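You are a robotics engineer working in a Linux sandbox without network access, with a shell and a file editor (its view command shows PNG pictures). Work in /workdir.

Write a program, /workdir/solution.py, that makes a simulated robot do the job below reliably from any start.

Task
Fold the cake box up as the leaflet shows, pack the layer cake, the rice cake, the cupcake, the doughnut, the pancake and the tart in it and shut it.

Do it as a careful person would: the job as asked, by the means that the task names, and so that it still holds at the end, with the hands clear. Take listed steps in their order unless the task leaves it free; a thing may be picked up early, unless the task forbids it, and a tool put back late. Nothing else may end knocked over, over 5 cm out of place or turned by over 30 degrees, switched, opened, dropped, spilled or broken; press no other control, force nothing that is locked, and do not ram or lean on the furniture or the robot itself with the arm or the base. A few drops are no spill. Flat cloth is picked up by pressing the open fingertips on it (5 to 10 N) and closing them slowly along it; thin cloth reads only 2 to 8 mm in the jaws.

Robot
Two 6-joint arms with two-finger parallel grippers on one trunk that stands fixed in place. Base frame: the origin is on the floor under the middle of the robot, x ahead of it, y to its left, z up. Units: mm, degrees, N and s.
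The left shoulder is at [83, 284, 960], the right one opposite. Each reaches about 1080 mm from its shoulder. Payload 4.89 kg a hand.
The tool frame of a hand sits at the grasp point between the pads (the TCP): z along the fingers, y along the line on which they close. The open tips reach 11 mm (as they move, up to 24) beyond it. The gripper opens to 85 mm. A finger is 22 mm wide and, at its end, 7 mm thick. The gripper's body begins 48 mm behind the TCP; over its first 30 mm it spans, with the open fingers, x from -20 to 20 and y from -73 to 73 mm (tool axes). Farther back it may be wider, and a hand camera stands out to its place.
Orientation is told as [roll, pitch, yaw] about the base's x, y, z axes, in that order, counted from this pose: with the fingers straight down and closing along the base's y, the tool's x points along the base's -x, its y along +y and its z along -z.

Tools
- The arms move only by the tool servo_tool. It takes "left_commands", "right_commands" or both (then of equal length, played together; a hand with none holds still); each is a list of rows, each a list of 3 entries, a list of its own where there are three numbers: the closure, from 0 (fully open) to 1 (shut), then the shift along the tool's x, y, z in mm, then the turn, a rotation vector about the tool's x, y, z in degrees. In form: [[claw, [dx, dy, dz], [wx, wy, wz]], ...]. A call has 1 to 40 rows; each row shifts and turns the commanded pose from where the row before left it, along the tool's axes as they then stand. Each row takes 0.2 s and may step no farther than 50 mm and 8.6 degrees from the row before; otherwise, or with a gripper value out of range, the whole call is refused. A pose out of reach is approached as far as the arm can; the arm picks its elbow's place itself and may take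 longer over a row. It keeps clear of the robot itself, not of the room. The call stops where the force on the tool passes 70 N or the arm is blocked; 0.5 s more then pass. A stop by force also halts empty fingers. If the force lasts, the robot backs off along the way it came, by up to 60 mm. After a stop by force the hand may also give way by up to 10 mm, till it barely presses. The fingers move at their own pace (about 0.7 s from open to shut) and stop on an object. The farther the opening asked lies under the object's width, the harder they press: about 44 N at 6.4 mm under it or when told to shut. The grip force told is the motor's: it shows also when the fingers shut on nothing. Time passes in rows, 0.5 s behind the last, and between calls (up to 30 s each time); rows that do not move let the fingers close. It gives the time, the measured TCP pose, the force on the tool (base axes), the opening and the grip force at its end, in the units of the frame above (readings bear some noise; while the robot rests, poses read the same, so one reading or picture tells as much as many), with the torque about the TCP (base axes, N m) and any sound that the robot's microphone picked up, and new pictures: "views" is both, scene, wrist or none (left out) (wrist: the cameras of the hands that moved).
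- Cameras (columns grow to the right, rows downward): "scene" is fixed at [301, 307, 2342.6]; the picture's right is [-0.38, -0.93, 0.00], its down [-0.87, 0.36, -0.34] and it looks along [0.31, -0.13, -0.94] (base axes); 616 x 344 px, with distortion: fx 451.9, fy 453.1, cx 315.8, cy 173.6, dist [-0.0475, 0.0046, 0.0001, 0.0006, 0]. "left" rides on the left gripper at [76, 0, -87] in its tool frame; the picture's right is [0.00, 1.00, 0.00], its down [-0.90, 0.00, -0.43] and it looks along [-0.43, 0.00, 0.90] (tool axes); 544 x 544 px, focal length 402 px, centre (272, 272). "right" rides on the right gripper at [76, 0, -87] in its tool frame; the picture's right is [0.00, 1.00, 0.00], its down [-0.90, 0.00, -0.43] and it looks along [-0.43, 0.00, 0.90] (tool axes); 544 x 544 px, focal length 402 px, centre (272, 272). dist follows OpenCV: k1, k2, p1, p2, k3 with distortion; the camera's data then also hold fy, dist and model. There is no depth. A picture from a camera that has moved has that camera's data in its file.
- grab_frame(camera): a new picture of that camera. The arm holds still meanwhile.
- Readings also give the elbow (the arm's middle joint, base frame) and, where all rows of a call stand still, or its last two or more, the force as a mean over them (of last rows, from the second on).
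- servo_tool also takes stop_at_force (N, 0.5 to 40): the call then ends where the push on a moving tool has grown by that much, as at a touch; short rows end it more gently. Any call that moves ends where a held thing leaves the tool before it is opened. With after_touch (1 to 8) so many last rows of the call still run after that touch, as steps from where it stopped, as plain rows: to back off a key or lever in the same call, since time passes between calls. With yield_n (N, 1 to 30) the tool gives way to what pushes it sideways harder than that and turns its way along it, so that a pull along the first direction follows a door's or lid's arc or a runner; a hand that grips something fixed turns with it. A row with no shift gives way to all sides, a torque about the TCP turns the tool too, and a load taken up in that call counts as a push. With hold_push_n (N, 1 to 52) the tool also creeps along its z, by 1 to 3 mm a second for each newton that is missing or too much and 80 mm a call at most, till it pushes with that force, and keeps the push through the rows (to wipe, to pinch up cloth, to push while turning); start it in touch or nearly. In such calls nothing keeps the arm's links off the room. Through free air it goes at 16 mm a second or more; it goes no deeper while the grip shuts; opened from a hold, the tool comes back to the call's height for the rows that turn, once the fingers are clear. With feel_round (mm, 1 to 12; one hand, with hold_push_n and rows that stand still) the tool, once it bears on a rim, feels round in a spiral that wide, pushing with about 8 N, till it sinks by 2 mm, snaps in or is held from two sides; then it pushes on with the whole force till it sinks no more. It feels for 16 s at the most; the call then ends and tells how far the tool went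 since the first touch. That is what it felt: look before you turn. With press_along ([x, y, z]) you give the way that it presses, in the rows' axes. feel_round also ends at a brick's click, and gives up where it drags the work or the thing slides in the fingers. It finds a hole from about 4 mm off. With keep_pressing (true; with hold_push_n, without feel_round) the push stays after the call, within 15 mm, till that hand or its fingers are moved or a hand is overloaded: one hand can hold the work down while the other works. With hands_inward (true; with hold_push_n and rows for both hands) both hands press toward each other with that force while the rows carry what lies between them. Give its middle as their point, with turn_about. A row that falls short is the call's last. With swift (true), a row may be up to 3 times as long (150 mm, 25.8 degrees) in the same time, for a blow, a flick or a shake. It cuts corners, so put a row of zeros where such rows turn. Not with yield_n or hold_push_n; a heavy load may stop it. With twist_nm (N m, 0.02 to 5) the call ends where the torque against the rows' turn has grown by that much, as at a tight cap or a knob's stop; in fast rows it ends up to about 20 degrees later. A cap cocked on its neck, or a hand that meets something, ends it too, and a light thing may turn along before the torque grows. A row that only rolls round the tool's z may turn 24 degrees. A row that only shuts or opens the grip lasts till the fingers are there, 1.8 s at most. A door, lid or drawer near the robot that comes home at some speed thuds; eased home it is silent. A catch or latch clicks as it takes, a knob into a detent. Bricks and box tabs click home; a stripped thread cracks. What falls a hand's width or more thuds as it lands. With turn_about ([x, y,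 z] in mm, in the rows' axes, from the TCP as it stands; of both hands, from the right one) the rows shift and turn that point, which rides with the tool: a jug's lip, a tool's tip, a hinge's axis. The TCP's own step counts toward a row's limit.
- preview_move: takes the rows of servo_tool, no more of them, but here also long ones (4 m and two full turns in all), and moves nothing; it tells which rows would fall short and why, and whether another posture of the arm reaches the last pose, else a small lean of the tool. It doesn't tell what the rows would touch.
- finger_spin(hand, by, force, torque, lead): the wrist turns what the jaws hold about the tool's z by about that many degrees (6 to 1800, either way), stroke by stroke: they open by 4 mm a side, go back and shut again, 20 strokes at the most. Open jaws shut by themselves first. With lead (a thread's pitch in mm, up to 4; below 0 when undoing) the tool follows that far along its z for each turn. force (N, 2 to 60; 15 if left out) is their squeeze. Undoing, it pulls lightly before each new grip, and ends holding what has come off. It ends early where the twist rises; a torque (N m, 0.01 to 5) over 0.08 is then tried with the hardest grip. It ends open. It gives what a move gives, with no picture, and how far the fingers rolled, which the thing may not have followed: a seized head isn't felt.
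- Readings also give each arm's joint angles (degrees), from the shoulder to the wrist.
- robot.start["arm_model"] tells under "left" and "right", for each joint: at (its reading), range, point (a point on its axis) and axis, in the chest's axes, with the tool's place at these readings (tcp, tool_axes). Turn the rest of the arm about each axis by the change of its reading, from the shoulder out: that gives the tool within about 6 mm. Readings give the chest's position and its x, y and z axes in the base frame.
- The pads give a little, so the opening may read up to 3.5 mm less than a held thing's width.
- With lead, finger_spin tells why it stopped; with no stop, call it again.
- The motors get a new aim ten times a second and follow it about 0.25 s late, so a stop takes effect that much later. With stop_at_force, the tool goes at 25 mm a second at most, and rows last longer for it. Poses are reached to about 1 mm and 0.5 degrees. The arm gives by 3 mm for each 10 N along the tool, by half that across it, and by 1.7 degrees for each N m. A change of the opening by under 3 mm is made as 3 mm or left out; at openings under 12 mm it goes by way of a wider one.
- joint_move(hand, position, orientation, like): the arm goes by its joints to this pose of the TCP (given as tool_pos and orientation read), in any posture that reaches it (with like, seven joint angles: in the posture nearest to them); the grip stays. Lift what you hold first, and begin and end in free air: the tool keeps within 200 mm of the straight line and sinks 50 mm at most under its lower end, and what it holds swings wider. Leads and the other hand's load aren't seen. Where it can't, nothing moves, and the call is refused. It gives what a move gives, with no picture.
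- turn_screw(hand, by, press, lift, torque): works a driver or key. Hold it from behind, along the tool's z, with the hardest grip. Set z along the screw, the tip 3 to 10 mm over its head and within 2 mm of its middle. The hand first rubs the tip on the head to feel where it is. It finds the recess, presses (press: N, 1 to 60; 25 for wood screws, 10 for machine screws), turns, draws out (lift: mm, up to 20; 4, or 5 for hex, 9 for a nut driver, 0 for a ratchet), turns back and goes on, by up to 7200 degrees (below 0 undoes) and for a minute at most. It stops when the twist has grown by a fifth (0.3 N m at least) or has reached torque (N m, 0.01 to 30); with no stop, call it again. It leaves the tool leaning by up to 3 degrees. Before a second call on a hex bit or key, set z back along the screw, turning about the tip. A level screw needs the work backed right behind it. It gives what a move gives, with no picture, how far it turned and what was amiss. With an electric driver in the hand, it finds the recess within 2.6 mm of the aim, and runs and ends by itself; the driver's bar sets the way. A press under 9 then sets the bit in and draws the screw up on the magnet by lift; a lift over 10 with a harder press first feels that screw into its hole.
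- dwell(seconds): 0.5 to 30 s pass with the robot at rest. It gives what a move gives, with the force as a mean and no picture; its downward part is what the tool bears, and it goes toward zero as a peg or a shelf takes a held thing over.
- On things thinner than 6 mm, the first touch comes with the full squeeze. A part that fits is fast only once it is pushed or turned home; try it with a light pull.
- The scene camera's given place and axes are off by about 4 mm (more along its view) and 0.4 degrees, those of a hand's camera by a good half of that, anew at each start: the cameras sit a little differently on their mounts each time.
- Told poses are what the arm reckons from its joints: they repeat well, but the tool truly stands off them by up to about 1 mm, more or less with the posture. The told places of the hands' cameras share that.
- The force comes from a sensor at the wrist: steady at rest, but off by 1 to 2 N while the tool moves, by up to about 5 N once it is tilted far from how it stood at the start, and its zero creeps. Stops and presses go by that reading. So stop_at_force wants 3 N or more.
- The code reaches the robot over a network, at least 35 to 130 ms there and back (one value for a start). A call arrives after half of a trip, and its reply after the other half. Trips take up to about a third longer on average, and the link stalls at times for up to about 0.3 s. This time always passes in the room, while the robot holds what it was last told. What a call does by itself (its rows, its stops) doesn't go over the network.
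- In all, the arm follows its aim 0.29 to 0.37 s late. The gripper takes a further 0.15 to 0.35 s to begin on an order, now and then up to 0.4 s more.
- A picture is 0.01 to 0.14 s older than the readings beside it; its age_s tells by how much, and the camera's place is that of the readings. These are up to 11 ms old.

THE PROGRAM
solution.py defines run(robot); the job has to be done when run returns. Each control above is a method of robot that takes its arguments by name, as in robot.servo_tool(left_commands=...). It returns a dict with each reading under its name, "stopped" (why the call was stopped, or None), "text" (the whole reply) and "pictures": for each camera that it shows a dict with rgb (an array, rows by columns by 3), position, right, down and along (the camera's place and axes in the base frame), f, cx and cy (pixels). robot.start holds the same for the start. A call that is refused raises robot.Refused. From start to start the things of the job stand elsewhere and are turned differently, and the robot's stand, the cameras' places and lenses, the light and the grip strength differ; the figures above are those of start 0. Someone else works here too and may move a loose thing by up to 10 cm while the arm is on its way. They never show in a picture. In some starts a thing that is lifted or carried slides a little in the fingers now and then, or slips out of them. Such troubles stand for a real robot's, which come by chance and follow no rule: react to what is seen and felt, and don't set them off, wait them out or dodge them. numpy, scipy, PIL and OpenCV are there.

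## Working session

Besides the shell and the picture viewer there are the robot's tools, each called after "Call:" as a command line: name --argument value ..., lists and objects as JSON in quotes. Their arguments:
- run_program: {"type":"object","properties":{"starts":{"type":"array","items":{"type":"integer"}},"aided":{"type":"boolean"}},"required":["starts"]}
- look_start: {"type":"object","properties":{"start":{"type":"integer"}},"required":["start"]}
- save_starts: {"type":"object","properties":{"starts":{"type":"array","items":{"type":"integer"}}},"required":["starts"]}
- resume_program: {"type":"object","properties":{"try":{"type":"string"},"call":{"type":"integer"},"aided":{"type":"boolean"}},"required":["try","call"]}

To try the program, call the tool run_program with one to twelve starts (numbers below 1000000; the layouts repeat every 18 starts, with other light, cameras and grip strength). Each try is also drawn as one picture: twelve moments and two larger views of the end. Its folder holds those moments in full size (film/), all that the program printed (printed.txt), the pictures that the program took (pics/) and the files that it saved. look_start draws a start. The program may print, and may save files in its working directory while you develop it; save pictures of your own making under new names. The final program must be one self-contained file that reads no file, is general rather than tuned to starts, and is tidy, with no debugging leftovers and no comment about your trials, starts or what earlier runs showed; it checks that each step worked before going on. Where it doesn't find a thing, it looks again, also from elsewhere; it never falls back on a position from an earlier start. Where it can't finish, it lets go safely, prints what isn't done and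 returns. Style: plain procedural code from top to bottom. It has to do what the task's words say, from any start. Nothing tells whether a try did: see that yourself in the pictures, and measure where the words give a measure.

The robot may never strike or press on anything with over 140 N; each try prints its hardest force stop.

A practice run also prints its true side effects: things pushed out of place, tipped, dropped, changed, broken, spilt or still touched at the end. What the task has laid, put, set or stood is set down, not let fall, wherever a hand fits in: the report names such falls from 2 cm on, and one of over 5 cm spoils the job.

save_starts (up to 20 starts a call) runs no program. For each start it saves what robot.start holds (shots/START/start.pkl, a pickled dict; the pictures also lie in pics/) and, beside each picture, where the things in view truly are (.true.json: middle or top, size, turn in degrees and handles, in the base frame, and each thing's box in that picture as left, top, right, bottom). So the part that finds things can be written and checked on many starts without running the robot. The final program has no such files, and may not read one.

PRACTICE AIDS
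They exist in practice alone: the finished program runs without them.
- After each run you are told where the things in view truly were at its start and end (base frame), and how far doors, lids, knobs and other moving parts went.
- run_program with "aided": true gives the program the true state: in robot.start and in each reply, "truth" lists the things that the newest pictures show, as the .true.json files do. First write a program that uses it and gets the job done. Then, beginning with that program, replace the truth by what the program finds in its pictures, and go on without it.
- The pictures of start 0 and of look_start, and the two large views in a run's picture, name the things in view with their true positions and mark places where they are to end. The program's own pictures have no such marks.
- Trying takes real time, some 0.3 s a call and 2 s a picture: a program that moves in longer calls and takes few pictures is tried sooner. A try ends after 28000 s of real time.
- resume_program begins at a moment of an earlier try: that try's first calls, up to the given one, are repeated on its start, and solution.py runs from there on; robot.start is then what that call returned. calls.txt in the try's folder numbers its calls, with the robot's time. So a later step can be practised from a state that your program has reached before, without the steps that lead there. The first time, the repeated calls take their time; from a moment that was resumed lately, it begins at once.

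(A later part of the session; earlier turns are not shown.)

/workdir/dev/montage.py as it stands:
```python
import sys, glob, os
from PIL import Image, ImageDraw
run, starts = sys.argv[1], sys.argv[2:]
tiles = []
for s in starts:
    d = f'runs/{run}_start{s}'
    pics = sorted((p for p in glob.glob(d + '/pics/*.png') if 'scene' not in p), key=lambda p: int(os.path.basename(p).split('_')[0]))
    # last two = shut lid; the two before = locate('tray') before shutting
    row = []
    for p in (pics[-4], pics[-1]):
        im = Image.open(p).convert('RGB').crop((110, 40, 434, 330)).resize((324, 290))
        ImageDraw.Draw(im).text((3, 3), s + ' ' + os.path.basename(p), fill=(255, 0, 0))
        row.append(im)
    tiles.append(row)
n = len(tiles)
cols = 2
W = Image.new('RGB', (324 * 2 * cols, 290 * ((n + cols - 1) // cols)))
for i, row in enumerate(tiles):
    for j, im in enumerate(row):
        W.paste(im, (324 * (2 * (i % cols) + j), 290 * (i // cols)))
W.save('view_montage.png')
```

Call:
run_program --starts '[145,146,147,148,149,150,151,152,153,154,155,156]'

```text
start 145: the program ran to its end; ended at 849 s after 380 calls; force stops 0; side effects: none; picture: runs/080_start145/film.png
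truly, at the start (base frame, mm): cake box middle [784.0, 136.0, 741.0], turned 169.0 degrees; layer cake middle [862.0, 413.0, 765.0], turned 65.0 degrees; cake box inside top [783.0, 134.0, 743.0], turned 169.0 degrees; rice cake middle [798.0, -318.0, 765.0], turned -73.0 degrees; cupcake middle [792.0, 461.0, 767.0], turned 53.0 degrees; doughnut middle [882.0, -307.0, 760.0], turned -85.0 degrees; pancake middle [722.0, 510.0, 761.0], turned 68.0 degrees; tart middle [967.0, -296.0, 761.0], turned -70.0 degrees; cake box right front ear middle [685.0, 264.0, 741.0], turned to -0.0 degrees (shut 90.0, open 0.0); cake box right side middle [665.0, 158.0, 741.0], turned to 0.0 degrees (shut 90.0, open 0.0); cake box inner wall middle [813.0, 293.0, 741.0], turned to 0.0 degrees (shut 90.0, open 0.0); cake box wall top middle [808.0, 267.0, 741.0], turned to -0.0 degrees (shut 90.0, open 0.0); cake box front wall middle [803.0, 240.0, 741.0], turned to -0.0 degrees (shut 90.0, open 0.0); leaf board middle [792.0, 461.0, 745.0], turned 58.0 degrees; cake box right back ear middle [646.0, 55.0, 741.0], turned to 0.0 degrees (shut 90.0, open 0.0); cake box left front ear middle [922.0, 220.0, 741.0], turned to -0.0 degrees (shut 90.0, open 0.0)
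truly, at the end (base frame, mm): cake box middle [707.0, 72.0, 741.0], turned 180.0 degrees; cake box inside top [707.0, 70.0, 743.0], turned 180.0 degrees; leaf board middle [792.0, 461.0, 745.0], turned 58.0 degrees; cake box wall top middle [707.0, 150.0, 789.0], turned to 93.2 degrees (shut 90.0, open 0.0); leaf board middle [882.0, -307.0, 745.0], turned -80.0 degrees; cake box front wall middle [707.0, 154.0, 766.0], turned to 89.4 degrees (shut 90.0, open 0.0); cake box back wall middle [707.0, -11.0, 766.0], turned to 87.5 degrees (shut 90.0, open 0.0); cake box inner wall middle [707.0, 146.0, 766.0], turned to 85.9 degrees (shut 90.0, open 0.0); cake box right front ear middle [640.0, 150.0, 766.0], turned to 89.6 degrees (shut 90.0, open 0.0); cake box lid flap middle [707.0, 142.0, 766.0], turned to 85.8 degrees (shut 90.0, open 0.0); cake box lid middle [707.0, 65.0, 787.0], turned to 93.9 degrees (shut 90.0, open 0.0); cake box right lid wing middle [616.0, 67.0, 769.0], turned to 94.9 degrees (shut 90.0, open 0.0); cake box right side middle [610.0, 72.0, 766.0], turned to 89.8 degrees (shut 90.0, open 0.0); cake box left lid wing middle [797.0, 67.0, 769.0], turned to 94.8 degrees (shut 90.0, open 0.0); cake box left side middle [804.0, 72.0, 766.0], turned to 89.6 degrees (shut 90.0, open 0.0)
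truly, parts that move: cake box right front ear turns from 90 (shut) to 0 (open) degrees: -0 at the start, -27.9 to 154.6 on the way, 89.6 at the end; cake box right side turns from 90 (shut) to 0 (open) degrees: 0 at the start, 0 to 146.5 on the way, 89.8 at the end; cake box inner wall turns from 90 (shut) to 0 (open) degrees: 0 at the start, 0 to 109.3 on the way, 85.9 at the end; cake box wall top turns from 90 (shut) to 0 (open) degrees: -0 at the start, -0 to 97.7 on the way, 93.2 at the end; cake box front wall turns from 90 (shut) to 0 (open) degrees: -0 at the start, -0 to 90.5 on the way, 89.4 at the end; cake box right back ear turns from 90 (shut) to 0 (open) degrees: 0 at the start, -27.9 to 161.2 on the way, 90.3 at the end; cake box left front ear turns from 90 (shut) to 0 (open) degrees: -0 at the start, -27.9 to 154.7 on the way, 89.6 at the end; cake box lid flap turns from 90 (shut) to 0 (open) degrees: 0 at the start, 0 to 102.9 on the way, 85.8 at the end
The box is folded, packed and shut.

start 146: the program ran to its end; ended at 841 s after 376 calls; force stops 0; side effects: none; picture: runs/080_start146/film.png
truly, at the start (base frame, mm): cake box middle [838.0, 115.0, 741.0], turned 154.0 degrees; layer cake middle [810.0, 428.0, 765.0], turned -34.0 degrees; cake box inside top [837.0, 114.0, 743.0], turned 154.0 degrees; rice cake middle [746.0, -427.0, 765.0], turned -20.0 degrees; cupcake middle [868.0, 490.0, 767.0], turned -46.0 degrees; doughnut middle [788.0, -353.0, 760.0], turned -32.0 degrees; pancake middle [927.0, 552.0, 761.0], turned -31.0 degrees; tart middle [829.0, -278.0, 761.0], turned -17.0 degrees; cake box right side middle [729.0, 168.0, 741.0], turned to 0.0 degrees (shut 90.0, open 0.0); cake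 box right front ear middle [777.0, 264.0, 741.0], turned to -0.0 degrees (shut 90.0, open 0.0); cake box right back ear middle [684.0, 73.0, 741.0], turned to 0.0 degrees (shut 90.0, open 0.0); cake box front wall middle [884.0, 210.0, 741.0], turned to -0.0 degrees (shut 90.0, open 0.0); cake box lid flap middle [706.0, -157.0, 741.0], turned to 0.0 degrees (shut 90.0, open 0.0); cake box wall top middle [896.0, 235.0, 741.0], turned to -0.0 degrees (shut 90.0, open 0.0); cake box inner wall middle [908.0, 259.0, 741.0], turned to 0.0 degrees (shut 90.0, open 0.0); cake box right lid wing middle [647.0, -25.0, 741.0], turned to 0.0 degrees (shut 90.0, open 0.0)
truly, at the end (base frame, mm): cake box middle [757.0, 136.0, 741.0], turned -180.0 degrees; cake box inside top [757.0, 134.0, 743.0], turned -180.0 degrees; leaf board middle [868.0, 490.0, 745.0], turned -41.0 degrees; leaf board middle [788.0, -353.0, 745.0], turned -27.0 degrees; cake box wall top middle [756.0, 214.0, 789.0], turned to 93.9 degrees (shut 90.0, open 0.0); cake box front wall middle [756.0, 217.0, 766.0], turned to 89.4 degrees (shut 90.0, open 0.0); cake box back wall middle [757.0, 53.0, 766.0], turned to 87.6 degrees (shut 90.0, open 0.0); cake box inner wall middle [756.0, 210.0, 765.0], turned to 85.3 degrees (shut 90.0, open 0.0); cake box right front ear middle [689.0, 214.0, 765.0], turned to 89.6 degrees (shut 90.0, open 0.0); cake box lid flap middle [756.0, 206.0, 763.0], turned to 84.8 degrees (shut 90.0, open 0.0); cake box lid middle [757.0, 129.0, 786.0], turned to 94.9 degrees (shut 90.0, open 0.0); cake box right lid wing middle [666.0, 130.0, 768.0], turned to 95.1 degrees (shut 90.0, open 0.0); cake box right side middle [660.0, 135.0, 766.0], turned to 90.1 degrees (shut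 90.0, open 0.0); cake box left lid wing middle [847.0, 131.0, 768.0], turned to 95.1 degrees (shut 90.0, open 0.0); cake box left side middle [853.0, 136.0, 766.0], turned to 89.7 degrees (shut 90.0, open 0.0)
truly, parts that move: cake box right side turns from 90 (shut) to 0 (open) degrees: 0 at the start, -0.6 to 147.5 on the way, 90.1 at the end; cake box right front ear turns from 90 (shut) to 0 (open) degrees: -0 at the start, -31.6 to 155.9 on the way, 89.6 at the end; cake box right back ear turns from 90 (shut) to 0 (open) degrees: 0 at the start, -31.6 to 162.2 on the way, 89.6 at the end; cake box front wall turns from 90 (shut) to 0 (open) degrees: -0 at the start, -0 to 90.5 on the way, 89.4 at the end; cake box lid flap turns from 90 (shut) to 0 (open) degrees: 0 at the start, 0 to 104.8 on the way, 84.8 at the end; cake box wall top turns from 90 (shut) to 0 (open) degrees: -0 at the start, -0 to 98.3 on the way, 93.9 at the end; cake box inner wall turns from 90 (shut) to 0 (open) degrees: 0 at the start, 0 to 109.1 on the way, 85.3 at the end; cake box right lid wing turns from 90 (shut) to 0 (open) degrees: 0 at the start, -0.1 to 162.2 on the way, 95.1 at the end
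The box is folded, packed and shut.

start 147: the program ran to its end; ended at 898 s after 435 calls; force stops 0; side effects: none; picture: runs/080_start147/film.png
truly, at the start (base frame, mm): cake box middle [738.0, -48.0, 741.0], turned 176.0 degrees; layer cake middle [772.0, 440.0, 765.0], turned -129.0 degrees; cake box inside top [738.0, -50.0, 743.0], turned 176.0 degrees; rice cake middle [963.0, -575.0, 765.0], turned 41.0 degrees; cupcake middle [828.0, 376.0, 767.0], turned -141.0 degrees; doughnut middle [918.0, -502.0, 760.0], turned 29.0 degrees; pancake middle [885.0, 312.0, 761.0], turned -126.0 degrees; tart middle [874.0, -430.0, 761.0], turned 44.0 degrees; cake box right lid wing middle [614.0, -249.0, 741.0], turned to 0.0 degrees (shut 90.0, open 0.0); cake box lid flap middle [717.0, -349.0, 741.0], turned to 0.0 degrees (shut 90.0, open 0.0); cake box lid middle [724.0, -254.0, 741.0], turned to 0.0 degrees (shut 90.0, open 0.0); cake box right front ear middle [625.0, 68.0, 741.0], turned to -0.0 degrees (shut 90.0, open 0.0); cake box right back ear middle [611.0, -144.0, 741.0], turned to 0.0 degrees (shut 90.0, open 0.0); cake box inner wall middle [749.0, 112.0, 741.0], turned to 0.0 degrees (shut 90.0, open 0.0); cake box back wall middle [731.0, -153.0, 741.0], turned to -0.0 degrees (shut 90.0, open 0.0); cake box wall top middle [747.0, 85.0, 741.0], turned to -0.0 degrees (shut 90.0, open 0.0)
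truly, at the end (base frame, mm): cake box middle [708.0, 61.0, 741.0], turned 179.0 degrees; cake box inside top [708.0, 59.0, 743.0], turned 179.0 degrees; leaf board middle [828.0, 376.0, 745.0], turned -136.0 degrees; cake box wall top middle [710.0, 139.0, 790.0], turned to 90.5 degrees (shut 90.0, open 0.0); cake box front wall middle [710.0, 143.0, 766.0], turned to 89.4 degrees (shut 90.0, open 0.0); cake box back wall middle [706.0, -22.0, 766.0], turned to 88.1 degrees (shut 90.0, open 0.0); cake box inner wall middle [710.0, 136.0, 766.0], turned to 88.7 degrees (shut 90.0, open 0.0); cake box right front ear middle [642.0, 141.0, 766.0], turned to 89.6 degrees (shut 90.0, open 0.0); cake box lid flap middle [710.0, 131.0, 765.0], turned to 86.2 degrees (shut 90.0, open 0.0); cake box right back ear middle [636.0, -14.0, 766.0], turned to 93.9 degrees (shut 90.0, open 0.0); cake box lid middle [708.0, 54.0, 787.0], turned to 93.6 degrees (shut 90.0, open 0.0); cake box right lid wing middle [617.0, 59.0, 769.0], turned to 95.3 degrees (shut 90.0, open 0.0); cake box right side middle [611.0, 63.0, 766.0], turned to 89.6 degrees (shut 90.0, open 0.0); cake box left lid wing middle [798.0, 55.0, 769.0], turned to 95.0 degrees (shut 90.0, open 0.0); leaf board middle [918.0, -502.0, 745.0], turned 34.0 degrees; cake box left side middle [804.0, 58.0, 766.0], turned to 89.6 degrees (shut 90.0, open 0.0)
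truly, parts that move: cake box right lid wing turns from 90 (shut) to 0 (open) degrees: 0 at the start, 0 to 162.6 on the way, 95.3 at the end; cake box lid flap turns from 90 (shut) to 0 (open) degrees: 0 at the start, 0 to 102.4 on the way, 86.2 at the end; cake box lid turns from 90 (shut) to 0 (open) degrees: 0 at the start, -1.3 to 93.6 on the way, 93.6 at the end; cake box right front ear turns from 90 (shut) to 0 (open) degrees: -0 at the start, -32.7 to 158.9 on the way, 89.6 at the end; cake box right back ear turns from 90 (shut) to 0 (open) degrees: 0 at the start, -32.7 to 160.9 on the way, 93.9 at the end; cake box inner wall turns from 90 (shut) to 0 (open) degrees: 0 at the start, 0 to 108.4 on the way, 88.7 at the end; cake box back wall turns from 90 (shut) to 0 (open) degrees: -0 at the start, -0 to 90.7 on the way, 88.1 at the end; cake box wall top turns from 90 (shut) to 0 (open) degrees: -0 at the start, -0 to 98 on the way, 90.5 at the end
The box is folded, packed and shut.

start 148: the program ran to its end; ended at 832 s after 383 calls; force stops 0; side effects: none; picture: runs/080_start148/film.png
truly, at the start (base frame, mm): cake box middle [738.0, 53.0, 741.0], turned 171.0 degrees; layer cake middle [756.0, 562.0, 765.0], turned -133.0 degrees; cake box inside top [737.0, 51.0, 743.0], turned 171.0 degrees; rice cake middle [827.0, -518.0, 765.0], turned 7.0 degrees; cupcake middle [807.0, 494.0, 767.0], turned -145.0 degrees; doughnut middle [831.0, -433.0, 760.0], turned -5.0 degrees; pancake middle [858.0, 426.0, 761.0], turned -130.0 degrees; tart middle [834.0, -348.0, 761.0], turned 10.0 degrees; cake box right front ear middle [635.0, 177.0, 741.0], turned to -0.0 degrees (shut 90.0, open 0.0); cake box lid flap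 middle [690.0, -246.0, 741.0], turned to 0.0 degrees (shut 90.0, open 0.0); cake box right lid wing middle [596.0, -137.0, 741.0], turned to 0.0 degrees (shut 90.0, open 0.0); cake box lid middle [705.0, -151.0, 741.0], turned to -0.0 degrees (shut 90.0, open 0.0); cake box inner wall middle [763.0, 211.0, 741.0], turned to -0.0 degrees (shut 90.0, open 0.0); cake box wall top middle [758.0, 184.0, 741.0], turned to -0.0 degrees (shut 90.0, open 0.0); cake box front wall middle [754.0, 157.0, 741.0], turned to -0.0 degrees (shut 90.0, open 0.0); cake box right back ear middle [602.0, -33.0, 741.0], turned to 0.0 degrees (shut 90.0, open 0.0)
truly, at the end (base frame, mm): cake box inside top [707.0, 70.0, 743.0], turned -180.0 degrees; leaf board middle [807.0, 494.0, 745.0], turned -140.0 degrees; cake box wall top middle [707.0, 151.0, 789.0], turned to 94.7 degrees (shut 90.0, open 0.0); cake box front wall middle [707.0, 154.0, 766.0], turned to 89.4 degrees (shut 90.0, open 0.0); leaf board middle [831.0, -433.0, 745.0], turned 0.0 degrees; cake box inner wall middle [707.0, 147.0, 765.0], turned to 84.4 degrees (shut 90.0, open 0.0); cake box back wall middle [707.0, -11.0, 766.0], turned to 87.6 degrees (shut 90.0, open 0.0); cake box right front ear middle [639.0, 150.0, 765.0], turned to 89.6 degrees (shut 90.0, open 0.0); cake box lid flap middle [707.0, 142.0, 763.0], turned to 84.9 degrees (shut 90.0, open 0.0); cake box lid middle [707.0, 65.0, 786.0], turned to 94.8 degrees (shut 90.0, open 0.0); cake box right side middle [610.0, 72.0, 766.0], turned to 90.1 degrees (shut 90.0, open 0.0); cake box right lid wing middle [616.0, 67.0, 768.0], turned to 95.0 degrees (shut 90.0, open 0.0); cake box left lid wing middle [797.0, 68.0, 768.0], turned to 95.9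 degrees (shut 90.0, open 0.0); cake box left side middle [803.0, 72.0, 766.0], turned to 89.8 degrees (shut 90.0, open 0.0)
truly, parts that move: cake box right front ear turns from 90 (shut) to 0 (open) degrees: -0 at the start, -41.8 to 157 on the way, 89.6 at the end; cake box lid flap turns from 90 (shut) to 0 (open) degrees: 0 at the start, 0 to 103.2 on the way, 84.9 at the end; cake box right lid wing turns from 90 (shut) to 0 (open) degrees: 0 at the start, -0.4 to 162.9 on the way, 95 at the end; cake box lid turns from 90 (shut) to 0 (open) degrees: -0 at the start, -1.2 to 94.8 on the way, 94.8 at the end; cake box inner wall turns from 90 (shut) to 0 (open) degrees: -0 at the start, -0 to 108.6 on the way, 84.4 at the end; cake box wall top turns from 90 (shut) to 0 (open) degrees: -0 at the start, -0 to 97.8 on the way, 94.7 at the end; cake box front wall turns from 90 (shut) to 0 (open) degrees: -0 at the start, -0 to 90.5 on the way, 89.4 at the end; cake box right back ear turns from 90 (shut) to 0 (open) degrees: 0 at the start, -41.8 to 160.5 on the way, 90.8 at the end
The box is folded, packed and shut.

start 149: the program ran to its end; ended at 891 s after 420 calls; force stops 0; side effects: none; picture: runs/080_start149/film.png
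truly, at the start (base frame, mm): cake box middle [788.0, -121.0, 741.0], turned 10.0 degrees; layer cake middle [885.0, 280.0, 765.0], turned 73.0 degrees; cake box inside top [788.0, -119.0, 743.0], turned 10.0 degrees; rice cake middle [805.0, -437.0, 765.0], turned -86.0 degrees; cupcake middle [809.0, 318.0, 767.0], turned 61.0 degrees; doughnut middle [890.0, -446.0, 760.0], turned -98.0 degrees; pancake middle [733.0, 357.0, 761.0], turned 76.0 degrees; tart middle [975.0, -455.0, 761.0], turned -83.0 degrees; cake box lid flap middle [737.0, 177.0, 741.0], turned to 0.0 degrees (shut 90.0, open 0.0); cake box left front ear middle [688.0, -247.0, 741.0], turned to -0.0 degrees (shut 90.0, open 0.0); cake box left lid wing middle [644.0, 66.0, 741.0], turned to 0.0 degrees (shut 90.0, open 0.0); leaf board middle [809.0, 318.0, 745.0], turned 66.0 degrees; cake box lid middle [753.0, 82.0, 741.0], turned to 0.0 degrees (shut 90.0, open 0.0); cake box inner wall middle [815.0, -279.0, 741.0], turned to 0.0 degrees (shut 90.0, open 0.0); cake box wall top middle [811.0, -252.0, 741.0], turned to -0.0 degrees (shut 90.0, open 0.0); cake box left side middle [669.0, -142.0, 741.0], turned to 0.0 degrees (shut 90.0, open 0.0)
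truly, at the end (base frame, mm): cake box middle [708.0, -74.0, 741.0], turned 0.0 degrees; layer cake middle [757.0, -106.0, 758.0], turned 90.0 degrees; cake box inside top [708.0, -73.0, 743.0], turned 0.0 degrees; rice cake middle [654.0, -108.0, 758.0], turned -90.0 degrees; cupcake middle [708.0, -103.0, 760.0], turned 69.0 degrees; doughnut middle [654.0, -44.0, 753.0], turned -101.0 degrees; pancake middle [706.0, -36.0, 754.0], turned 91.0 degrees; tart middle [759.0, -43.0, 754.0], turned -80.0 degrees; leaf board middle [809.0, 318.0, 745.0], turned 66.0 degrees; cake box wall top middle [708.0, -153.0, 789.0], turned to 91.6 degrees (shut 90.0, open 0.0); leaf board middle [890.0, -446.0, 745.0], turned -93.0 degrees; cake box front wall middle [708.0, -156.0, 766.0], turned to 89.4 degrees (shut 90.0, open 0.0); cake box back wall middle [707.0, 8.0, 766.0], turned to 87.5 degrees (shut 90.0, open 0.0); cake box inner wall middle [708.0, -149.0, 766.0], turned to 87.5 degrees (shut 90.0, open 0.0); cake box lid flap middle [708.0, -144.0, 765.0], turned to 85.5 degrees (shut 90.0, open 0.0); cake box left back ear middle [637.0, 4.0, 766.0], turned to 89.4 degrees (shut 90.0, open 0.0)
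truly, parts that move: cake box lid flap turns from 90 (shut) to 0 (open) degrees: 0 at the start, 0 to 104.4 on the way, 85.5 at the end; cake box left front ear turns from 90 (shut) to 0 (open) degrees: -0 at the start, -33.3 to 159.8 on the way, 89.6 at the end; cake box left lid wing turns from 90 (shut) to 0 (open) degrees: 0 at the start, -0.3 to 163 on the way, 95.3 at the end; cake box lid turns from 90 (shut) to 0 (open) degrees: 0 at the start, -1.2 to 94.2 on the way, 94.2 at the end; cake box inner wall turns from 90 (shut) to 0 (open) degrees: 0 at the start, 0 to 109.1 on the way, 87.5 at the end; cake box wall top turns from 90 (shut) to 0 (open) degrees: -0 at the start, -0 to 98.3 on the way, 91.6 at the end; cake box left side turns from 90 (shut) to 0 (open) degrees: 0 at the start, -0.1 to 147.9 on the way, 89.5 at the end; cake box left back ear turns from 90 (shut) to 0 (open) degrees: 0 at the start, -33.2 to 162.4 on the way, 89.4 at the end
The box is folded, packed and shut.

start 150: the program ran to its end; ended at 841 s after 397 calls; force stops 0; side effects: none; picture: runs/080_start150/film.png
truly, at the start (base frame, mm): cake box middle [767.0, 5.0, 741.0], turned -161.0 degrees; layer cake middle [711.0, 414.0, 765.0], turned -85.0 degrees; cake box inside top [767.0, 3.0, 743.0], turned -161.0 degrees; rice cake middle [755.0, -373.0, 765.0], turned -153.0 degrees; cupcake middle [796.0, 407.0, 767.0], turned -97.0 degrees; doughnut middle [781.0, -455.0, 760.0], turned -165.0 degrees; pancake middle [881.0, 401.0, 761.0], turned -82.0 degrees; tart middle [807.0, -536.0, 761.0], turned -150.0 degrees; cake box right back ear middle [686.0, -133.0, 741.0], turned to 0.0 degrees (shut 90.0, open 0.0); cake box right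 lid wing middle [729.0, -229.0, 741.0], turned to 0.0 degrees (shut 90.0, open 0.0); cake box inner wall middle [716.0, 156.0, 741.0], turned to 0.0 degrees (shut 90.0, open 0.0); cake box right side middle [652.0, -34.0, 741.0], turned to 0.0 degrees (shut 90.0, open 0.0); cake box wall top middle [725.0, 131.0, 741.0], turned to -0.0 degrees (shut 90.0, open 0.0); cake box front wall middle [733.0, 105.0, 741.0], turned to -0.0 degrees (shut 90.0, open 0.0); cake box right front ear middle [618.0, 68.0, 741.0], turned to -0.0 degrees (shut 90.0, open 0.0); cake box back wall middle [800.0, -96.0, 741.0], turned to -0.0 degrees (shut 90.0, open 0.0)
truly, at the end (base frame, mm): cake box inside top [709.0, 62.0, 743.0], turned 179.0 degrees; leaf board middle [796.0, 407.0, 745.0], turned -92.0 degrees; cake box wall top middle [710.0, 142.0, 789.0], turned to 94.3 degrees (shut 90.0, open 0.0); leaf board middle [776.0, -456.0, 745.0], turned -157.0 degrees; cake box front wall middle [711.0, 146.0, 766.0], turned to 89.4 degrees (shut 90.0, open 0.0); cake box inner wall middle [710.0, 138.0, 765.0], turned to 84.9 degrees (shut 90.0, open 0.0); cake box back wall middle [707.0, -19.0, 766.0], turned to 87.5 degrees (shut 90.0, open 0.0); cake box right front ear middle [643.0, 144.0, 766.0], turned to 89.6 degrees (shut 90.0, open 0.0); cake box lid flap middle [710.0, 134.0, 765.0], turned to 85.2 degrees (shut 90.0, open 0.0); cake box right back ear middle [637.0, -13.0, 765.0], turned to 89.4 degrees (shut 90.0, open 0.0); cake box lid middle [708.0, 57.0, 787.0], turned to 94.4 degrees (shut 90.0, open 0.0); cake box right lid wing middle [618.0, 61.0, 768.0], turned to 95.0 degrees (shut 90.0, open 0.0); cake box right side middle [612.0, 66.0, 766.0], turned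 to 89.9 degrees (shut 90.0, open 0.0); cake box left lid wing middle [799.0, 57.0, 768.0], turned to 93.7 degrees (shut 90.0, open 0.0); cake box left side middle [805.0, 61.0, 766.0], turned to 89.7 degrees (shut 90.0, open 0.0)
truly, parts that move: cake box right back ear turns from 90 (shut) to 0 (open) degrees: 0 at the start, -36.4 to 161.2 on the way, 89.4 at the end; cake box right lid wing turns from 90 (shut) to 0 (open) degrees: 0 at the start, -0.2 to 162.8 on the way, 95 at the end; cake box inner wall turns from 90 (shut) to 0 (open) degrees: 0 at the start, 0 to 108.5 on the way, 84.9 at the end; cake box right side turns from 90 (shut) to 0 (open) degrees: 0 at the start, 0 to 148.6 on the way, 89.9 at the end; cake box wall top turns from 90 (shut) to 0 (open) degrees: -0 at the start, -0 to 98.2 on the way, 94.3 at the end; cake box front wall turns from 90 (shut) to 0 (open) degrees: -0 at the start, -0 to 90.5 on the way, 89.4 at the end; cake box right front ear turns from 90 (shut) to 0 (open) degrees: -0 at the start, -36.5 to 159.4 on the way, 89.6 at the end; cake box back wall turns from 90 (shut) to 0 (open) degrees: -0 at the start, -0 to 90.7 on the way, 87.5 at the end
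The box is folded, packed and shut.

start 151: the program ran to its end; ended at 810 s after 377 calls; force stops 0; side effects: none; picture: runs/080_start151/film.png
truly, at the start (base frame, mm): cake box middle [763.0, 57.0, 741.0], turned -159.0 degrees; layer cake middle [757.0, 322.0, 765.0], turned 11.0 degrees; cake box inside top [764.0, 56.0, 743.0], turned -159.0 degrees; rice cake middle [911.0, -385.0, 765.0], turned 157.0 degrees; cupcake middle [755.0, 407.0, 767.0], turned -1.0 degrees; doughnut middle [864.0, -457.0, 760.0], turned 145.0 degrees; pancake middle [752.0, 493.0, 761.0], turned 14.0 degrees; tart middle [818.0, -528.0, 761.0], turned 160.0 degrees; cake box inner wall middle [706.0, 207.0, 741.0], turned to 0.0 degrees (shut 90.0, open 0.0); cake box wall top middle [716.0, 182.0, 741.0], turned to -0.0 degrees (shut 90.0, open 0.0); cake box right front ear middle [612.0, 114.0, 741.0], turned to -0.0 degrees (shut 90.0, open 0.0); cake box front wall middle [725.0, 156.0, 741.0], turned to -0.0 degrees (shut 90.0, open 0.0); leaf board middle [755.0, 407.0, 745.0], turned 4.0 degrees; cake box right lid wing middle [735.0, -178.0, 741.0], turned to 0.0 degrees (shut 90.0, open 0.0); cake box left front ear middle [837.0, 200.0, 741.0], turned to -0.0 degrees (shut 90.0, open 0.0); cake box lid flap middle [871.0, -225.0, 741.0], turned to 0.0 degrees (shut 90.0, open 0.0)
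truly, at the end (base frame, mm): cake box middle [706.0, 63.0, 741.0], turned -180.0 degrees; cake box inside top [706.0, 61.0, 743.0], turned -180.0 degrees; leaf board middle [755.0, 407.0, 745.0], turned 4.0 degrees; cake box wall top middle [705.0, 142.0, 789.0], turned to 93.1 degrees (shut 90.0, open 0.0); cake box front wall middle [705.0, 145.0, 766.0], turned to 89.4 degrees (shut 90.0, open 0.0); cake box back wall middle [706.0, -20.0, 766.0], turned to 87.5 degrees (shut 90.0, open 0.0); cake box inner wall middle [705.0, 138.0, 766.0], turned to 86.0 degrees (shut 90.0, open 0.0); cake box right front ear middle [638.0, 141.0, 766.0], turned to 89.6 degrees (shut 90.0, open 0.0); cake box lid flap middle [705.0, 133.0, 765.0], turned to 85.2 degrees (shut 90.0, open 0.0); cake box right back ear middle [636.0, -16.0, 766.0], turned to 89.4 degrees (shut 90.0, open 0.0); leaf board middle [864.0, -457.0, 745.0], turned 150.0 degrees; cake box lid middle [706.0, 56.0, 787.0], turned to 94.4 degrees (shut 90.0, open 0.0); cake box right lid wing middle [615.0, 58.0, 768.0], turned to 95.6 degrees (shut 90.0, open 0.0); cake box right side middle [609.0, 63.0, 766.0], turned to 89.7 degrees (shut 90.0, open 0.0); cake box left lid wing middle [796.0, 59.0, 768.0], turned to 94.6 degrees (shut 90.0, open 0.0); cake box left side middle [802.0, 64.0, 766.0], turned to 89.6 degrees (shut 90.0, open 0.0)
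truly, parts that move: cake box inner wall turns from 90 (shut) to 0 (open) degrees: 0 at the start, 0 to 109.2 on the way, 86 at the end; cake box wall top turns from 90 (shut) to 0 (open) degrees: -0 at the start, -0 to 98.1 on the way, 93.1 at the end; cake box right front ear turns from 90 (shut) to 0 (open) degrees: -0 at the start, -32.6 to 159.3 on the way, 89.6 at the end; cake box front wall turns from 90 (shut) to 0 (open) degrees: -0 at the start, -0 to 90.5 on the way, 89.4 at the end; cake box right lid wing turns from 90 (shut) to 0 (open) degrees: 0 at the start, -0.3 to 163.8 on the way, 95.6 at the end; cake box left front ear turns from 90 (shut) to 0 (open) degrees: -0 at the start, -27.9 to 153.7 on the way, 89.6 at the end; cake box lid flap turns from 90 (shut) to 0 (open) degrees: 0 at the start, 0 to 104.7 on the way, 85.2 at the end; cake box right back ear turns from 90 (shut) to 0 (open) degrees: 0 at the start, -32.5 to 160.5 on the way, 89.4 at the end
The box is folded, packed and shut.

start 152: the program ran to its end; ended at 887 s after 420 calls; force stops 0; side effects: none; picture: runs/080_start152/film.png
truly, at the start (base frame, mm): cake box middle [846.0, 41.0, 741.0], turned 156.0 degrees; layer cake middle [799.0, 515.0, 765.0], turned -168.0 degrees; cake box inside top [846.0, 39.0, 743.0], turned 156.0 degrees; rice cake middle [879.0, -502.0, 765.0], turned 12.0 degrees; cupcake middle [803.0, 430.0, 767.0], turned -180.0 degrees; doughnut middle [876.0, -417.0, 760.0], turned 0.0 degrees; pancake middle [807.0, 345.0, 761.0], turned -165.0 degrees; tart middle [873.0, -332.0, 761.0], turned 15.0 degrees; cake box lid flap middle [723.0, -235.0, 741.0], turned to 0.0 degrees (shut 90.0, open 0.0); cake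 box right lid wing middle [660.0, -105.0, 741.0], turned to 0.0 degrees (shut 90.0, open 0.0); cake box lid middle [762.0, -148.0, 741.0], turned to -0.0 degrees (shut 90.0, open 0.0); leaf board middle [803.0, 430.0, 745.0], turned -175.0 degrees; cake box right front ear middle [780.0, 188.0, 741.0], turned to -0.0 degrees (shut 90.0, open 0.0); cake box right back ear middle [693.0, -6.0, 741.0], turned to 0.0 degrees (shut 90.0, open 0.0); cake box left lid wing middle [862.0, -195.0, 741.0], turned to 0.0 degrees (shut 90.0, open 0.0); cake box back wall middle [803.0, -56.0, 741.0], turned to -0.0 degrees (shut 90.0, open 0.0)
truly, at the end (base frame, mm): cake box inside top [806.0, 67.0, 743.0], turned -180.0 degrees; leaf board middle [803.0, 430.0, 745.0], turned -175.0 degrees; leaf board middle [876.0, -417.0, 745.0], turned 5.0 degrees; cake box wall top middle [806.0, 147.0, 789.0], turned to 92.7 degrees (shut 90.0, open 0.0); cake box front wall middle [806.0, 150.0, 766.0], turned to 89.4 degrees (shut 90.0, open 0.0); cake box back wall middle [807.0, -14.0, 766.0], turned to 87.5 degrees (shut 90.0, open 0.0); cake box inner wall middle [806.0, 143.0, 766.0], turned to 86.5 degrees (shut 90.0, open 0.0); cake box right front ear middle [739.0, 147.0, 766.0], turned to 89.6 degrees (shut 90.0, open 0.0); cake box lid flap middle [806.0, 139.0, 765.0], turned to 85.5 degrees (shut 90.0, open 0.0); cake box right back ear middle [737.0, -10.0, 766.0], turned to 89.4 degrees (shut 90.0, open 0.0); cake box lid middle [806.0, 62.0, 787.0], turned to 94.2 degrees (shut 90.0, open 0.0); cake box right lid wing middle [716.0, 64.0, 769.0], turned to 94.6 degrees (shut 90.0, open 0.0); cake box right side middle [710.0, 68.0, 766.0], turned to 89.7 degrees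 (shut 90.0, open 0.0); cake box left lid wing middle [897.0, 64.0, 769.0], turned to 94.7 degrees (shut 90.0, open 0.0); cake box left side middle [903.0, 69.0, 766.0], turned to 89.5 degrees (shut 90.0, open 0.0)
truly, parts that move: cake box lid flap turns from 90 (shut) to 0 (open) degrees: 0 at the start, 0 to 104.3 on the way, 85.5 at the end; cake box right lid wing turns from 90 (shut) to 0 (open) degrees: 0 at the start, -0.9 to 161.9 on the way, 94.6 at the end; cake box lid turns from 90 (shut) to 0 (open) degrees: -0 at the start, -1.2 to 94.2 on the way, 94.2 at the end; cake box right front ear turns from 90 (shut) to 0 (open) degrees: -0 at the start, -31.9 to 159 on the way, 89.6 at the end; cake box right back ear turns from 90 (shut) to 0 (open) degrees: 0 at the start, -31.8 to 162.2 on the way, 89.4 at the end; cake box left lid wing turns from 90 (shut) to 0 (open) degrees: 0 at the start, 0 to 161.9 on the way, 94.7 at the end; cake box back wall turns from 90 (shut) to 0 (open) degrees: -0 at the start, -0 to 90.7 on the way, 87.5 at the end; cake box right side turns from 90 (shut) to 0 (open) degrees: 0 at the start, -0.8 to 147.5 on the way, 89.7 at the end
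The box is folded, packed and shut.

start 153: the program ran to its end; ended at 873 s after 418 calls; force stops 0; side effects: none; picture: runs/080_start153/film.png
truly, at the start (base frame, mm): cake box middle [801.0, 7.0, 741.0], turned 158.0 degrees; layer cake middle [928.0, 481.0, 765.0], turned 126.0 degrees; cake box inside top [800.0, 5.0, 743.0], turned 158.0 degrees; rice cake middle [860.0, -359.0, 765.0], turned 149.0 degrees; cupcake middle [851.0, 443.0, 767.0], turned 114.0 degrees; doughnut middle [804.0, -424.0, 760.0], turned 137.0 degrees; pancake middle [775.0, 405.0, 761.0], turned 129.0 degrees; tart middle [748.0, -488.0, 761.0], turned 152.0 degrees; cake box right lid wing middle [620.0, -146.0, 741.0], turned to 0.0 degrees (shut 90.0, open 0.0); cake box right back ear middle [650.0, -46.0, 741.0], turned to 0.0 degrees (shut 90.0, open 0.0); cake box lid flap middle [689.0, -274.0, 741.0], turned to 0.0 degrees (shut 90.0, open 0.0); cake box lid middle [724.0, -185.0, 741.0], turned to 0.0 degrees (shut 90.0, open 0.0); cake box back wall middle [761.0, -91.0, 741.0], turned to -0.0 degrees (shut 90.0, open 0.0); cake box right side middle [689.0, 52.0, 741.0], turned to 0.0 degrees (shut 90.0, open 0.0); cake box left lid wing middle [826.0, -228.0, 741.0], turned to 0.0 degrees (shut 90.0, open 0.0); cake box right front ear middle [729.0, 151.0, 741.0], turned to -0.0 degrees (shut 90.0, open 0.0)
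truly, at the end (base frame, mm): cake box middle [707.0, 59.0, 741.0], turned 179.0 degrees; cake box inside top [707.0, 57.0, 743.0], turned 179.0 degrees; leaf board middle [851.0, 443.0, 745.0], turned 119.0 degrees; leaf board middle [804.0, -424.0, 745.0], turned 142.0 degrees; cake box wall top middle [708.0, 137.0, 789.0], turned to 93.6 degrees (shut 90.0, open 0.0); cake box front wall middle [708.0, 141.0, 766.0], turned to 89.4 degrees (shut 90.0, open 0.0); cake box back wall middle [707.0, -24.0, 766.0], turned to 87.5 degrees (shut 90.0, open 0.0); cake box inner wall middle [708.0, 133.0, 765.0], turned to 85.6 degrees (shut 90.0, open 0.0); cake box right front ear middle [641.0, 138.0, 766.0], turned to 89.6 degrees (shut 90.0, open 0.0); cake box lid flap middle [708.0, 129.0, 764.0], turned to 85.2 degrees (shut 90.0, open 0.0); cake box lid middle [707.0, 52.0, 787.0], turned to 94.5 degrees (shut 90.0, open 0.0); cake box right lid wing middle [617.0, 55.0, 768.0], turned to 94.9 degrees (shut 90.0, open 0.0); cake box right side middle [611.0, 60.0, 766.0], turned to 90.0 degrees (shut 90.0, open 0.0); cake box left lid wing middle [798.0, 53.0, 768.0], turned to 94.7 degrees (shut 90.0, open 0.0); cake box left side middle [804.0, 58.0, 766.0], turned to 89.7 degrees (shut 90.0, open 0.0)
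truly, parts that move: cake box right lid wing turns from 90 (shut) to 0 (open) degrees: 0 at the start, 0 to 162 on the way, 94.9 at the end; cake box right back ear turns from 90 (shut) to 0 (open) degrees: 0 at the start, -35.6 to 161.2 on the way, 89.6 at the end; cake box lid flap turns from 90 (shut) to 0 (open) degrees: 0 at the start, 0 to 103.1 on the way, 85.2 at the end; cake box lid turns from 90 (shut) to 0 (open) degrees: 0 at the start, -1.2 to 94.5 on the way, 94.5 at the end; cake box back wall turns from 90 (shut) to 0 (open) degrees: -0 at the start, -0 to 90.7 on the way, 87.5 at the end; cake box right side turns from 90 (shut) to 0 (open) degrees: 0 at the start, -0.4 to 148.4 on the way, 90 at the end; cake box left lid wing turns from 90 (shut) to 0 (open) degrees: 0 at the start, 0 to 161.6 on the way, 94.7 at the end; cake box right front ear turns from 90 (shut) to 0 (open) degrees: -0 at the start, -35.6 to 159.5 on the way, 89.6 at the end
The box is folded, packed and shut.

start 154: the program ran to its end; ended at 891 s after 429 calls; force stops 0; side effects: none; picture: runs/080_start154/film.png
truly, at the start (base frame, mm): cake box middle [794.0, 93.0, 741.0], turned 23.0 degrees; layer cake middle [949.0, 456.0, 765.0], turned 67.0 degrees; cake box inside top [794.0, 95.0, 743.0], turned 23.0 degrees; rice cake middle [774.0, -281.0, 765.0], turned -84.0 degrees; cupcake middle [878.0, 502.0, 767.0], turned 55.0 degrees; doughnut middle [859.0, -287.0, 760.0], turned -96.0 degrees; pancake middle [806.0, 548.0, 761.0], turned 70.0 degrees; tart middle [943.0, -293.0, 761.0], turned -81.0 degrees; cake box left front ear middle [726.0, -53.0, 741.0], turned to -0.0 degrees (shut 90.0, open 0.0); leaf board middle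 [859.0, -287.0, 745.0], turned -91.0 degrees; cake box left side middle [683.0, 46.0, 741.0], turned to 0.0 degrees (shut 90.0, open 0.0); cake box inner wall middle [857.0, -54.0, 741.0], turned to -0.0 degrees (shut 90.0, open 0.0); cake box wall top middle [846.0, -29.0, 741.0], turned to -0.0 degrees (shut 90.0, open 0.0); cake box front wall middle [836.0, -4.0, 741.0], turned to -0.0 degrees (shut 90.0, open 0.0)
truly, at the end (base frame, mm): cake box middle [757.0, -26.0, 741.0], turned 1.0 degrees; layer cake middle [808.0, -58.0, 758.0], turned 91.0 degrees; cake box inside top [757.0, -25.0, 743.0], turned 1.0 degrees; rice cake middle [705.0, -61.0, 758.0], turned -89.0 degrees; cupcake middle [757.0, -55.0, 760.0], turned 49.0 degrees; doughnut middle [702.0, 1.0, 753.0], turned -106.0 degrees; pancake middle [756.0, 12.0, 754.0], turned 92.0 degrees; tart middle [809.0, 5.0, 754.0], turned -89.0 degrees; leaf board middle [859.0, -287.0, 745.0], turned -91.0 degrees; cake box wall top middle [758.0, -105.0, 789.0], turned to 91.6 degrees (shut 90.0, open 0.0); cake box front wall middle [758.0, -108.0, 766.0], turned to 89.4 degrees (shut 90.0, open 0.0); cake box back wall middle [756.0, 56.0, 766.0], turned to 88.3 degrees (shut 90.0, open 0.0); cake box inner wall middle [757.0, -101.0, 766.0], turned to 87.5 degrees (shut 90.0, open 0.0); cake box lid flap middle [757.0, -97.0, 764.0], turned to 85.8 degrees (shut 90.0, open 0.0); cake box left back ear middle [686.0, 48.0, 766.0], turned to 95.6 degrees (shut 90.0, open 0.0); leaf board middle [878.0, 502.0, 745.0], turned 60.0 degrees
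truly, parts that move: cake box left front ear turns from 90 (shut) to 0 (open) degrees: -0 at the start, -28.2 to 158.9 on the way, 89.6 at the end; cake box left side turns from 90 (shut) to 0 (open) degrees: 0 at the start, -0.7 to 146.8 on the way, 89.7 at the end; cake box inner wall turns from 90 (shut) to 0 (open) degrees: -0 at the start, -0 to 109.3 on the way, 87.5 at the end; cake box wall top turns from 90 (shut) to 0 (open) degrees: -0 at the start, -0 to 98.2 on the way, 91.6 at the end; cake box front wall turns from 90 (shut) to 0 (open) degrees: -0 at the start, -0 to 90.5 on the way, 89.4 at the end; cake box left back ear turns from 90 (shut) to 0 (open) degrees: 0 at the start, -28.1 to 163.7 on the way, 95.6 at the end; cake box left lid wing turns from 90 (shut) to 0 (open) degrees: 0 at the start, -0.2 to 162 on the way, 94.9 at the end; cake box back wall turns from 90 (shut) to 0 (open) degrees: -0 at the start, -0 to 90.7 on the way, 88.3 at the end
The box is folded, packed and shut.

start 155: the program ran to its end; ended at 835 s after 386 calls; force stops 0; side effects: none; picture: runs/080_start155/film.png
truly, at the start (base frame, mm): cake box middle [819.0, -74.0, 741.0], turned 5.0 degrees; layer cake middle [748.0, 389.0, 765.0], turned -114.0 degrees; cake box inside top [819.0, -72.0, 743.0], turned 5.0 degrees; rice cake middle [804.0, -566.0, 765.0], turned 22.0 degrees; cupcake middle [819.0, 342.0, 767.0], turned -126.0 degrees; doughnut middle [786.0, -483.0, 760.0], turned 10.0 degrees; pancake middle [889.0, 294.0, 761.0], turned -111.0 degrees; tart middle [768.0, -400.0, 761.0], turned 25.0 degrees; cake box left lid wing middle [692.0, 126.0, 741.0], turned to 0.0 degrees (shut 90.0, open 0.0); leaf board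 middle [786.0, -483.0, 745.0], turned 15.0 degrees; cake box lid flap middle [794.0, 227.0, 741.0], turned to 0.0 degrees (shut 90.0, open 0.0); cake box lid middle [802.0, 132.0, 741.0], turned to 0.0 degrees (shut 90.0, open 0.0); cake box left back ear middle [690.0, 21.0, 741.0], turned to 0.0 degrees (shut 90.0, open 0.0); leaf board middle [819.0, 342.0, 745.0], turned -121.0 degrees; cake box left front ear middle [708.0, -191.0, 741.0], turned to -0.0 degrees (shut 90.0, open 0.0); cake box inner wall middle [832.0, -233.0, 741.0], turned to 0.0 degrees (shut 90.0, open 0.0)
truly, at the end (base frame, mm): cake box middle [707.0, -68.0, 741.0], turned 1.0 degrees; layer cake middle [657.0, -102.0, 758.0], turned -89.0 degrees; cake box inside top [707.0, -66.0, 743.0], turned 1.0 degrees; rice cake middle [757.0, -100.0, 758.0], turned 92.0 degrees; cupcake middle [708.0, -96.0, 760.0], turned -118.0 degrees; doughnut middle [762.0, -38.0, 753.0], turned 16.0 degrees; pancake middle [707.0, -31.0, 754.0], turned -88.0 degrees; tart middle [653.0, -39.0, 754.0], turned 25.0 degrees; leaf board middle [786.0, -483.0, 745.0], turned 15.0 degrees; leaf board middle [819.0, 342.0, 745.0], turned -121.0 degrees; cake box wall top middle [709.0, -146.0, 789.0], turned to 93.6 degrees (shut 90.0, open 0.0); cake box front wall middle [709.0, -150.0, 766.0], turned to 89.4 degrees (shut 90.0, open 0.0); cake box back wall middle [705.0, 15.0, 766.0], turned to 87.7 degrees (shut 90.0, open 0.0); cake box inner wall middle [709.0, -142.0, 765.0], turned to 85.6 degrees (shut 90.0, open 0.0); cake box lid flap middle [708.0, -138.0, 763.0], turned to 84.9 degrees (shut 90.0, open 0.0); cake box left back ear middle [636.0, 8.0, 766.0], turned to 91.1 degrees (shut 90.0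, open 0.0)
truly, parts that move: cake box left lid wing turns from 90 (shut) to 0 (open) degrees: 0 at the start, -0.6 to 162.5 on the way, 95.2 at the end; cake box lid flap turns from 90 (shut) to 0 (open) degrees: 0 at the start, 0 to 103.4 on the way, 84.9 at the end; cake box lid turns from 90 (shut) to 0 (open) degrees: 0 at the start, -1.3 to 94.8 on the way, 94.8 at the end; cake box left back ear turns from 90 (shut) to 0 (open) degrees: 0 at the start, -38.4 to 160.7 on the way, 91.1 at the end; cake box left front ear turns from 90 (shut) to 0 (open) degrees: -0 at the start, -38.4 to 156.5 on the way, 89.6 at the end; cake box inner wall turns from 90 (shut) to 0 (open) degrees: 0 at the start, 0 to 109.5 on the way, 85.6 at the end; cake box left side turns from 90 (shut) to 0 (open) degrees: 0 at the start, 0 to 149.1 on the way, 89.9 at the end; cake box front wall turns from 90 (shut) to 0 (open) degrees: -0 at the start, -0 to 90.5 on the way, 89.4 at the end
The box is folded, packed and shut.

start 156: the program ran to its end; ended at 906 s after 428 calls; force stops 0; side effects: none; picture: runs/080_start156/film.png
truly, at the start (base frame, mm): cake box middle [768.0, 37.0, 741.0], turned -179.0 degrees; layer cake middle [779.0, 330.0, 765.0], turned -80.0 degrees; cake box inside top [769.0, 36.0, 743.0], turned -179.0 degrees; rice cake middle [744.0, -498.0, 765.0], turned -107.0 degrees; cupcake middle [864.0, 330.0, 767.0], turned -92.0 degrees; doughnut middle [820.0, -536.0, 760.0], turned -119.0 degrees; pancake middle [950.0, 330.0, 761.0], turned -77.0 degrees; tart middle [897.0, -573.0, 761.0], turned -104.0 degrees; cake box right front ear middle [645.0, 142.0, 741.0], turned to -0.0 degrees (shut 90.0, open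 0.0); cake box right lid wing middle [663.0, -174.0, 741.0], turned to 0.0 degrees (shut 90.0, open 0.0); cake box wall top middle [765.0, 171.0, 741.0], turned to -0.0 degrees (shut 90.0, open 0.0); cake box front wall middle [766.0, 143.0, 741.0], turned to -0.0 degrees (shut 90.0, open 0.0); cake box inner wall middle [765.0, 197.0, 741.0], turned to 0.0 degrees (shut 90.0, open 0.0); cake box right side middle [648.0, 35.0, 741.0], turned to 0.0 degrees (shut 90.0, open 0.0); cake box lid flap middle [776.0, -265.0, 741.0], turned to 0.0 degrees (shut 90.0, open 0.0); cake box right back ear middle [651.0, -71.0, 741.0], turned to 0.0 degrees (shut 90.0, open 0.0)
truly, at the end (base frame, mm): cake box middle [707.0, 64.0, 741.0], turned 179.0 degrees; cake box inside top [707.0, 63.0, 743.0], turned 179.0 degrees; leaf board middle [864.0, 330.0, 745.0], turned -87.0 degrees; cake box wall top middle [708.0, 143.0, 789.0], turned to 93.6 degrees (shut 90.0, open 0.0); cake box front wall middle [708.0, 146.0, 766.0], turned to 89.4 degrees (shut 90.0, open 0.0); cake box back wall middle [706.0, -18.0, 766.0], turned to 87.6 degrees (shut 90.0, open 0.0); cake box inner wall middle [708.0, 139.0, 765.0], turned to 85.5 degrees (shut 90.0, open 0.0); cake box right front ear middle [641.0, 144.0, 765.0], turned to 89.6 degrees (shut 90.0, open 0.0); cake box lid flap middle [708.0, 135.0, 766.0], turned to 85.7 degrees (shut 90.0, open 0.0); cake box right back ear middle [637.0, -13.0, 765.0], turned to 90.4 degrees (shut 90.0, open 0.0); box leaflet middle [1032.0, -179.0, 873.0], turned -92.0 degrees; cake box lid middle [707.0, 57.0, 787.0], turned to 93.9 degrees (shut 90.0, open 0.0); leaf board middle [820.0, -536.0, 745.0], turned -114.0 degrees; cake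 box right lid wing middle [617.0, 61.0, 769.0], turned to 95.3 degrees (shut 90.0, open 0.0); cake box right side middle [611.0, 65.0, 766.0], turned to 90.1 degrees (shut 90.0, open 0.0); cake box left lid wing middle [798.0, 59.0, 769.0], turned to 94.8 degrees (shut 90.0, open 0.0)
truly, parts that move: cake box right front ear turns from 90 (shut) to 0 (open) degrees: -0 at the start, -35.2 to 154.3 on the way, 89.6 at the end; cake box right lid wing turns from 90 (shut) to 0 (open) degrees: 0 at the start, -0.2 to 162.6 on the way, 95.3 at the end; cake box wall top turns from 90 (shut) to 0 (open) degrees: -0 at the start, -0 to 97.8 on the way, 93.6 at the end; cake box front wall turns from 90 (shut) to 0 (open) degrees: -0 at the start, -0 to 90.4 on the way, 89.4 at the end; cake box inner wall turns from 90 (shut) to 0 (open) degrees: 0 at the start, 0 to 109.1 on the way, 85.5 at the end; cake box right side turns from 90 (shut) to 0 (open) degrees: 0 at the start, -0.5 to 148.3 on the way, 90.1 at the end; cake box lid flap turns from 90 (shut) to 0 (open) degrees: 0 at the start, 0 to 102.9 on the way, 85.7 at the end; cake box right back ear turns from 90 (shut) to 0 (open) degrees: 0 at the start, -35.2 to 160.5 on the way, 90.4 at the end
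The box is folded, packed and shut.
```

```bash
cd /workdir && mkdir -p good080 && cp solution.py dev/p[0-9]_*.py good080/ && wc -l solution.py && for n in 145 146 147 148 149 150 151 152 153 154 155 156; do echo -n "$n: "; ls runs/080_start$n/pics/*.png | wc -l; cat runs/080_start$n/printed.txt | tail -3; done; python3 dev/montage.py 080 145 146 147 148 150 151 152 153 156
```

```text
1161 solution.py
145: 76
The box is folded, packed and shut.
146: 79
The box is folded, packed and shut.
147: 84
The box is folded, packed and shut.
148: 76
The box is folded, packed and shut.
149: 78
The box is folded, packed and shut.
150: 80
The box is folded, packed and shut.
151: 75
The box is folded, packed and shut.
152: 80
The box is folded, packed and shut.
153: 75
The box is folded, packed and shut.
154: 79
The box is folded, packed and shut.
155: 79
The box is folded, packed and shut.
156: 80
The box is folded, packed and shut.
```

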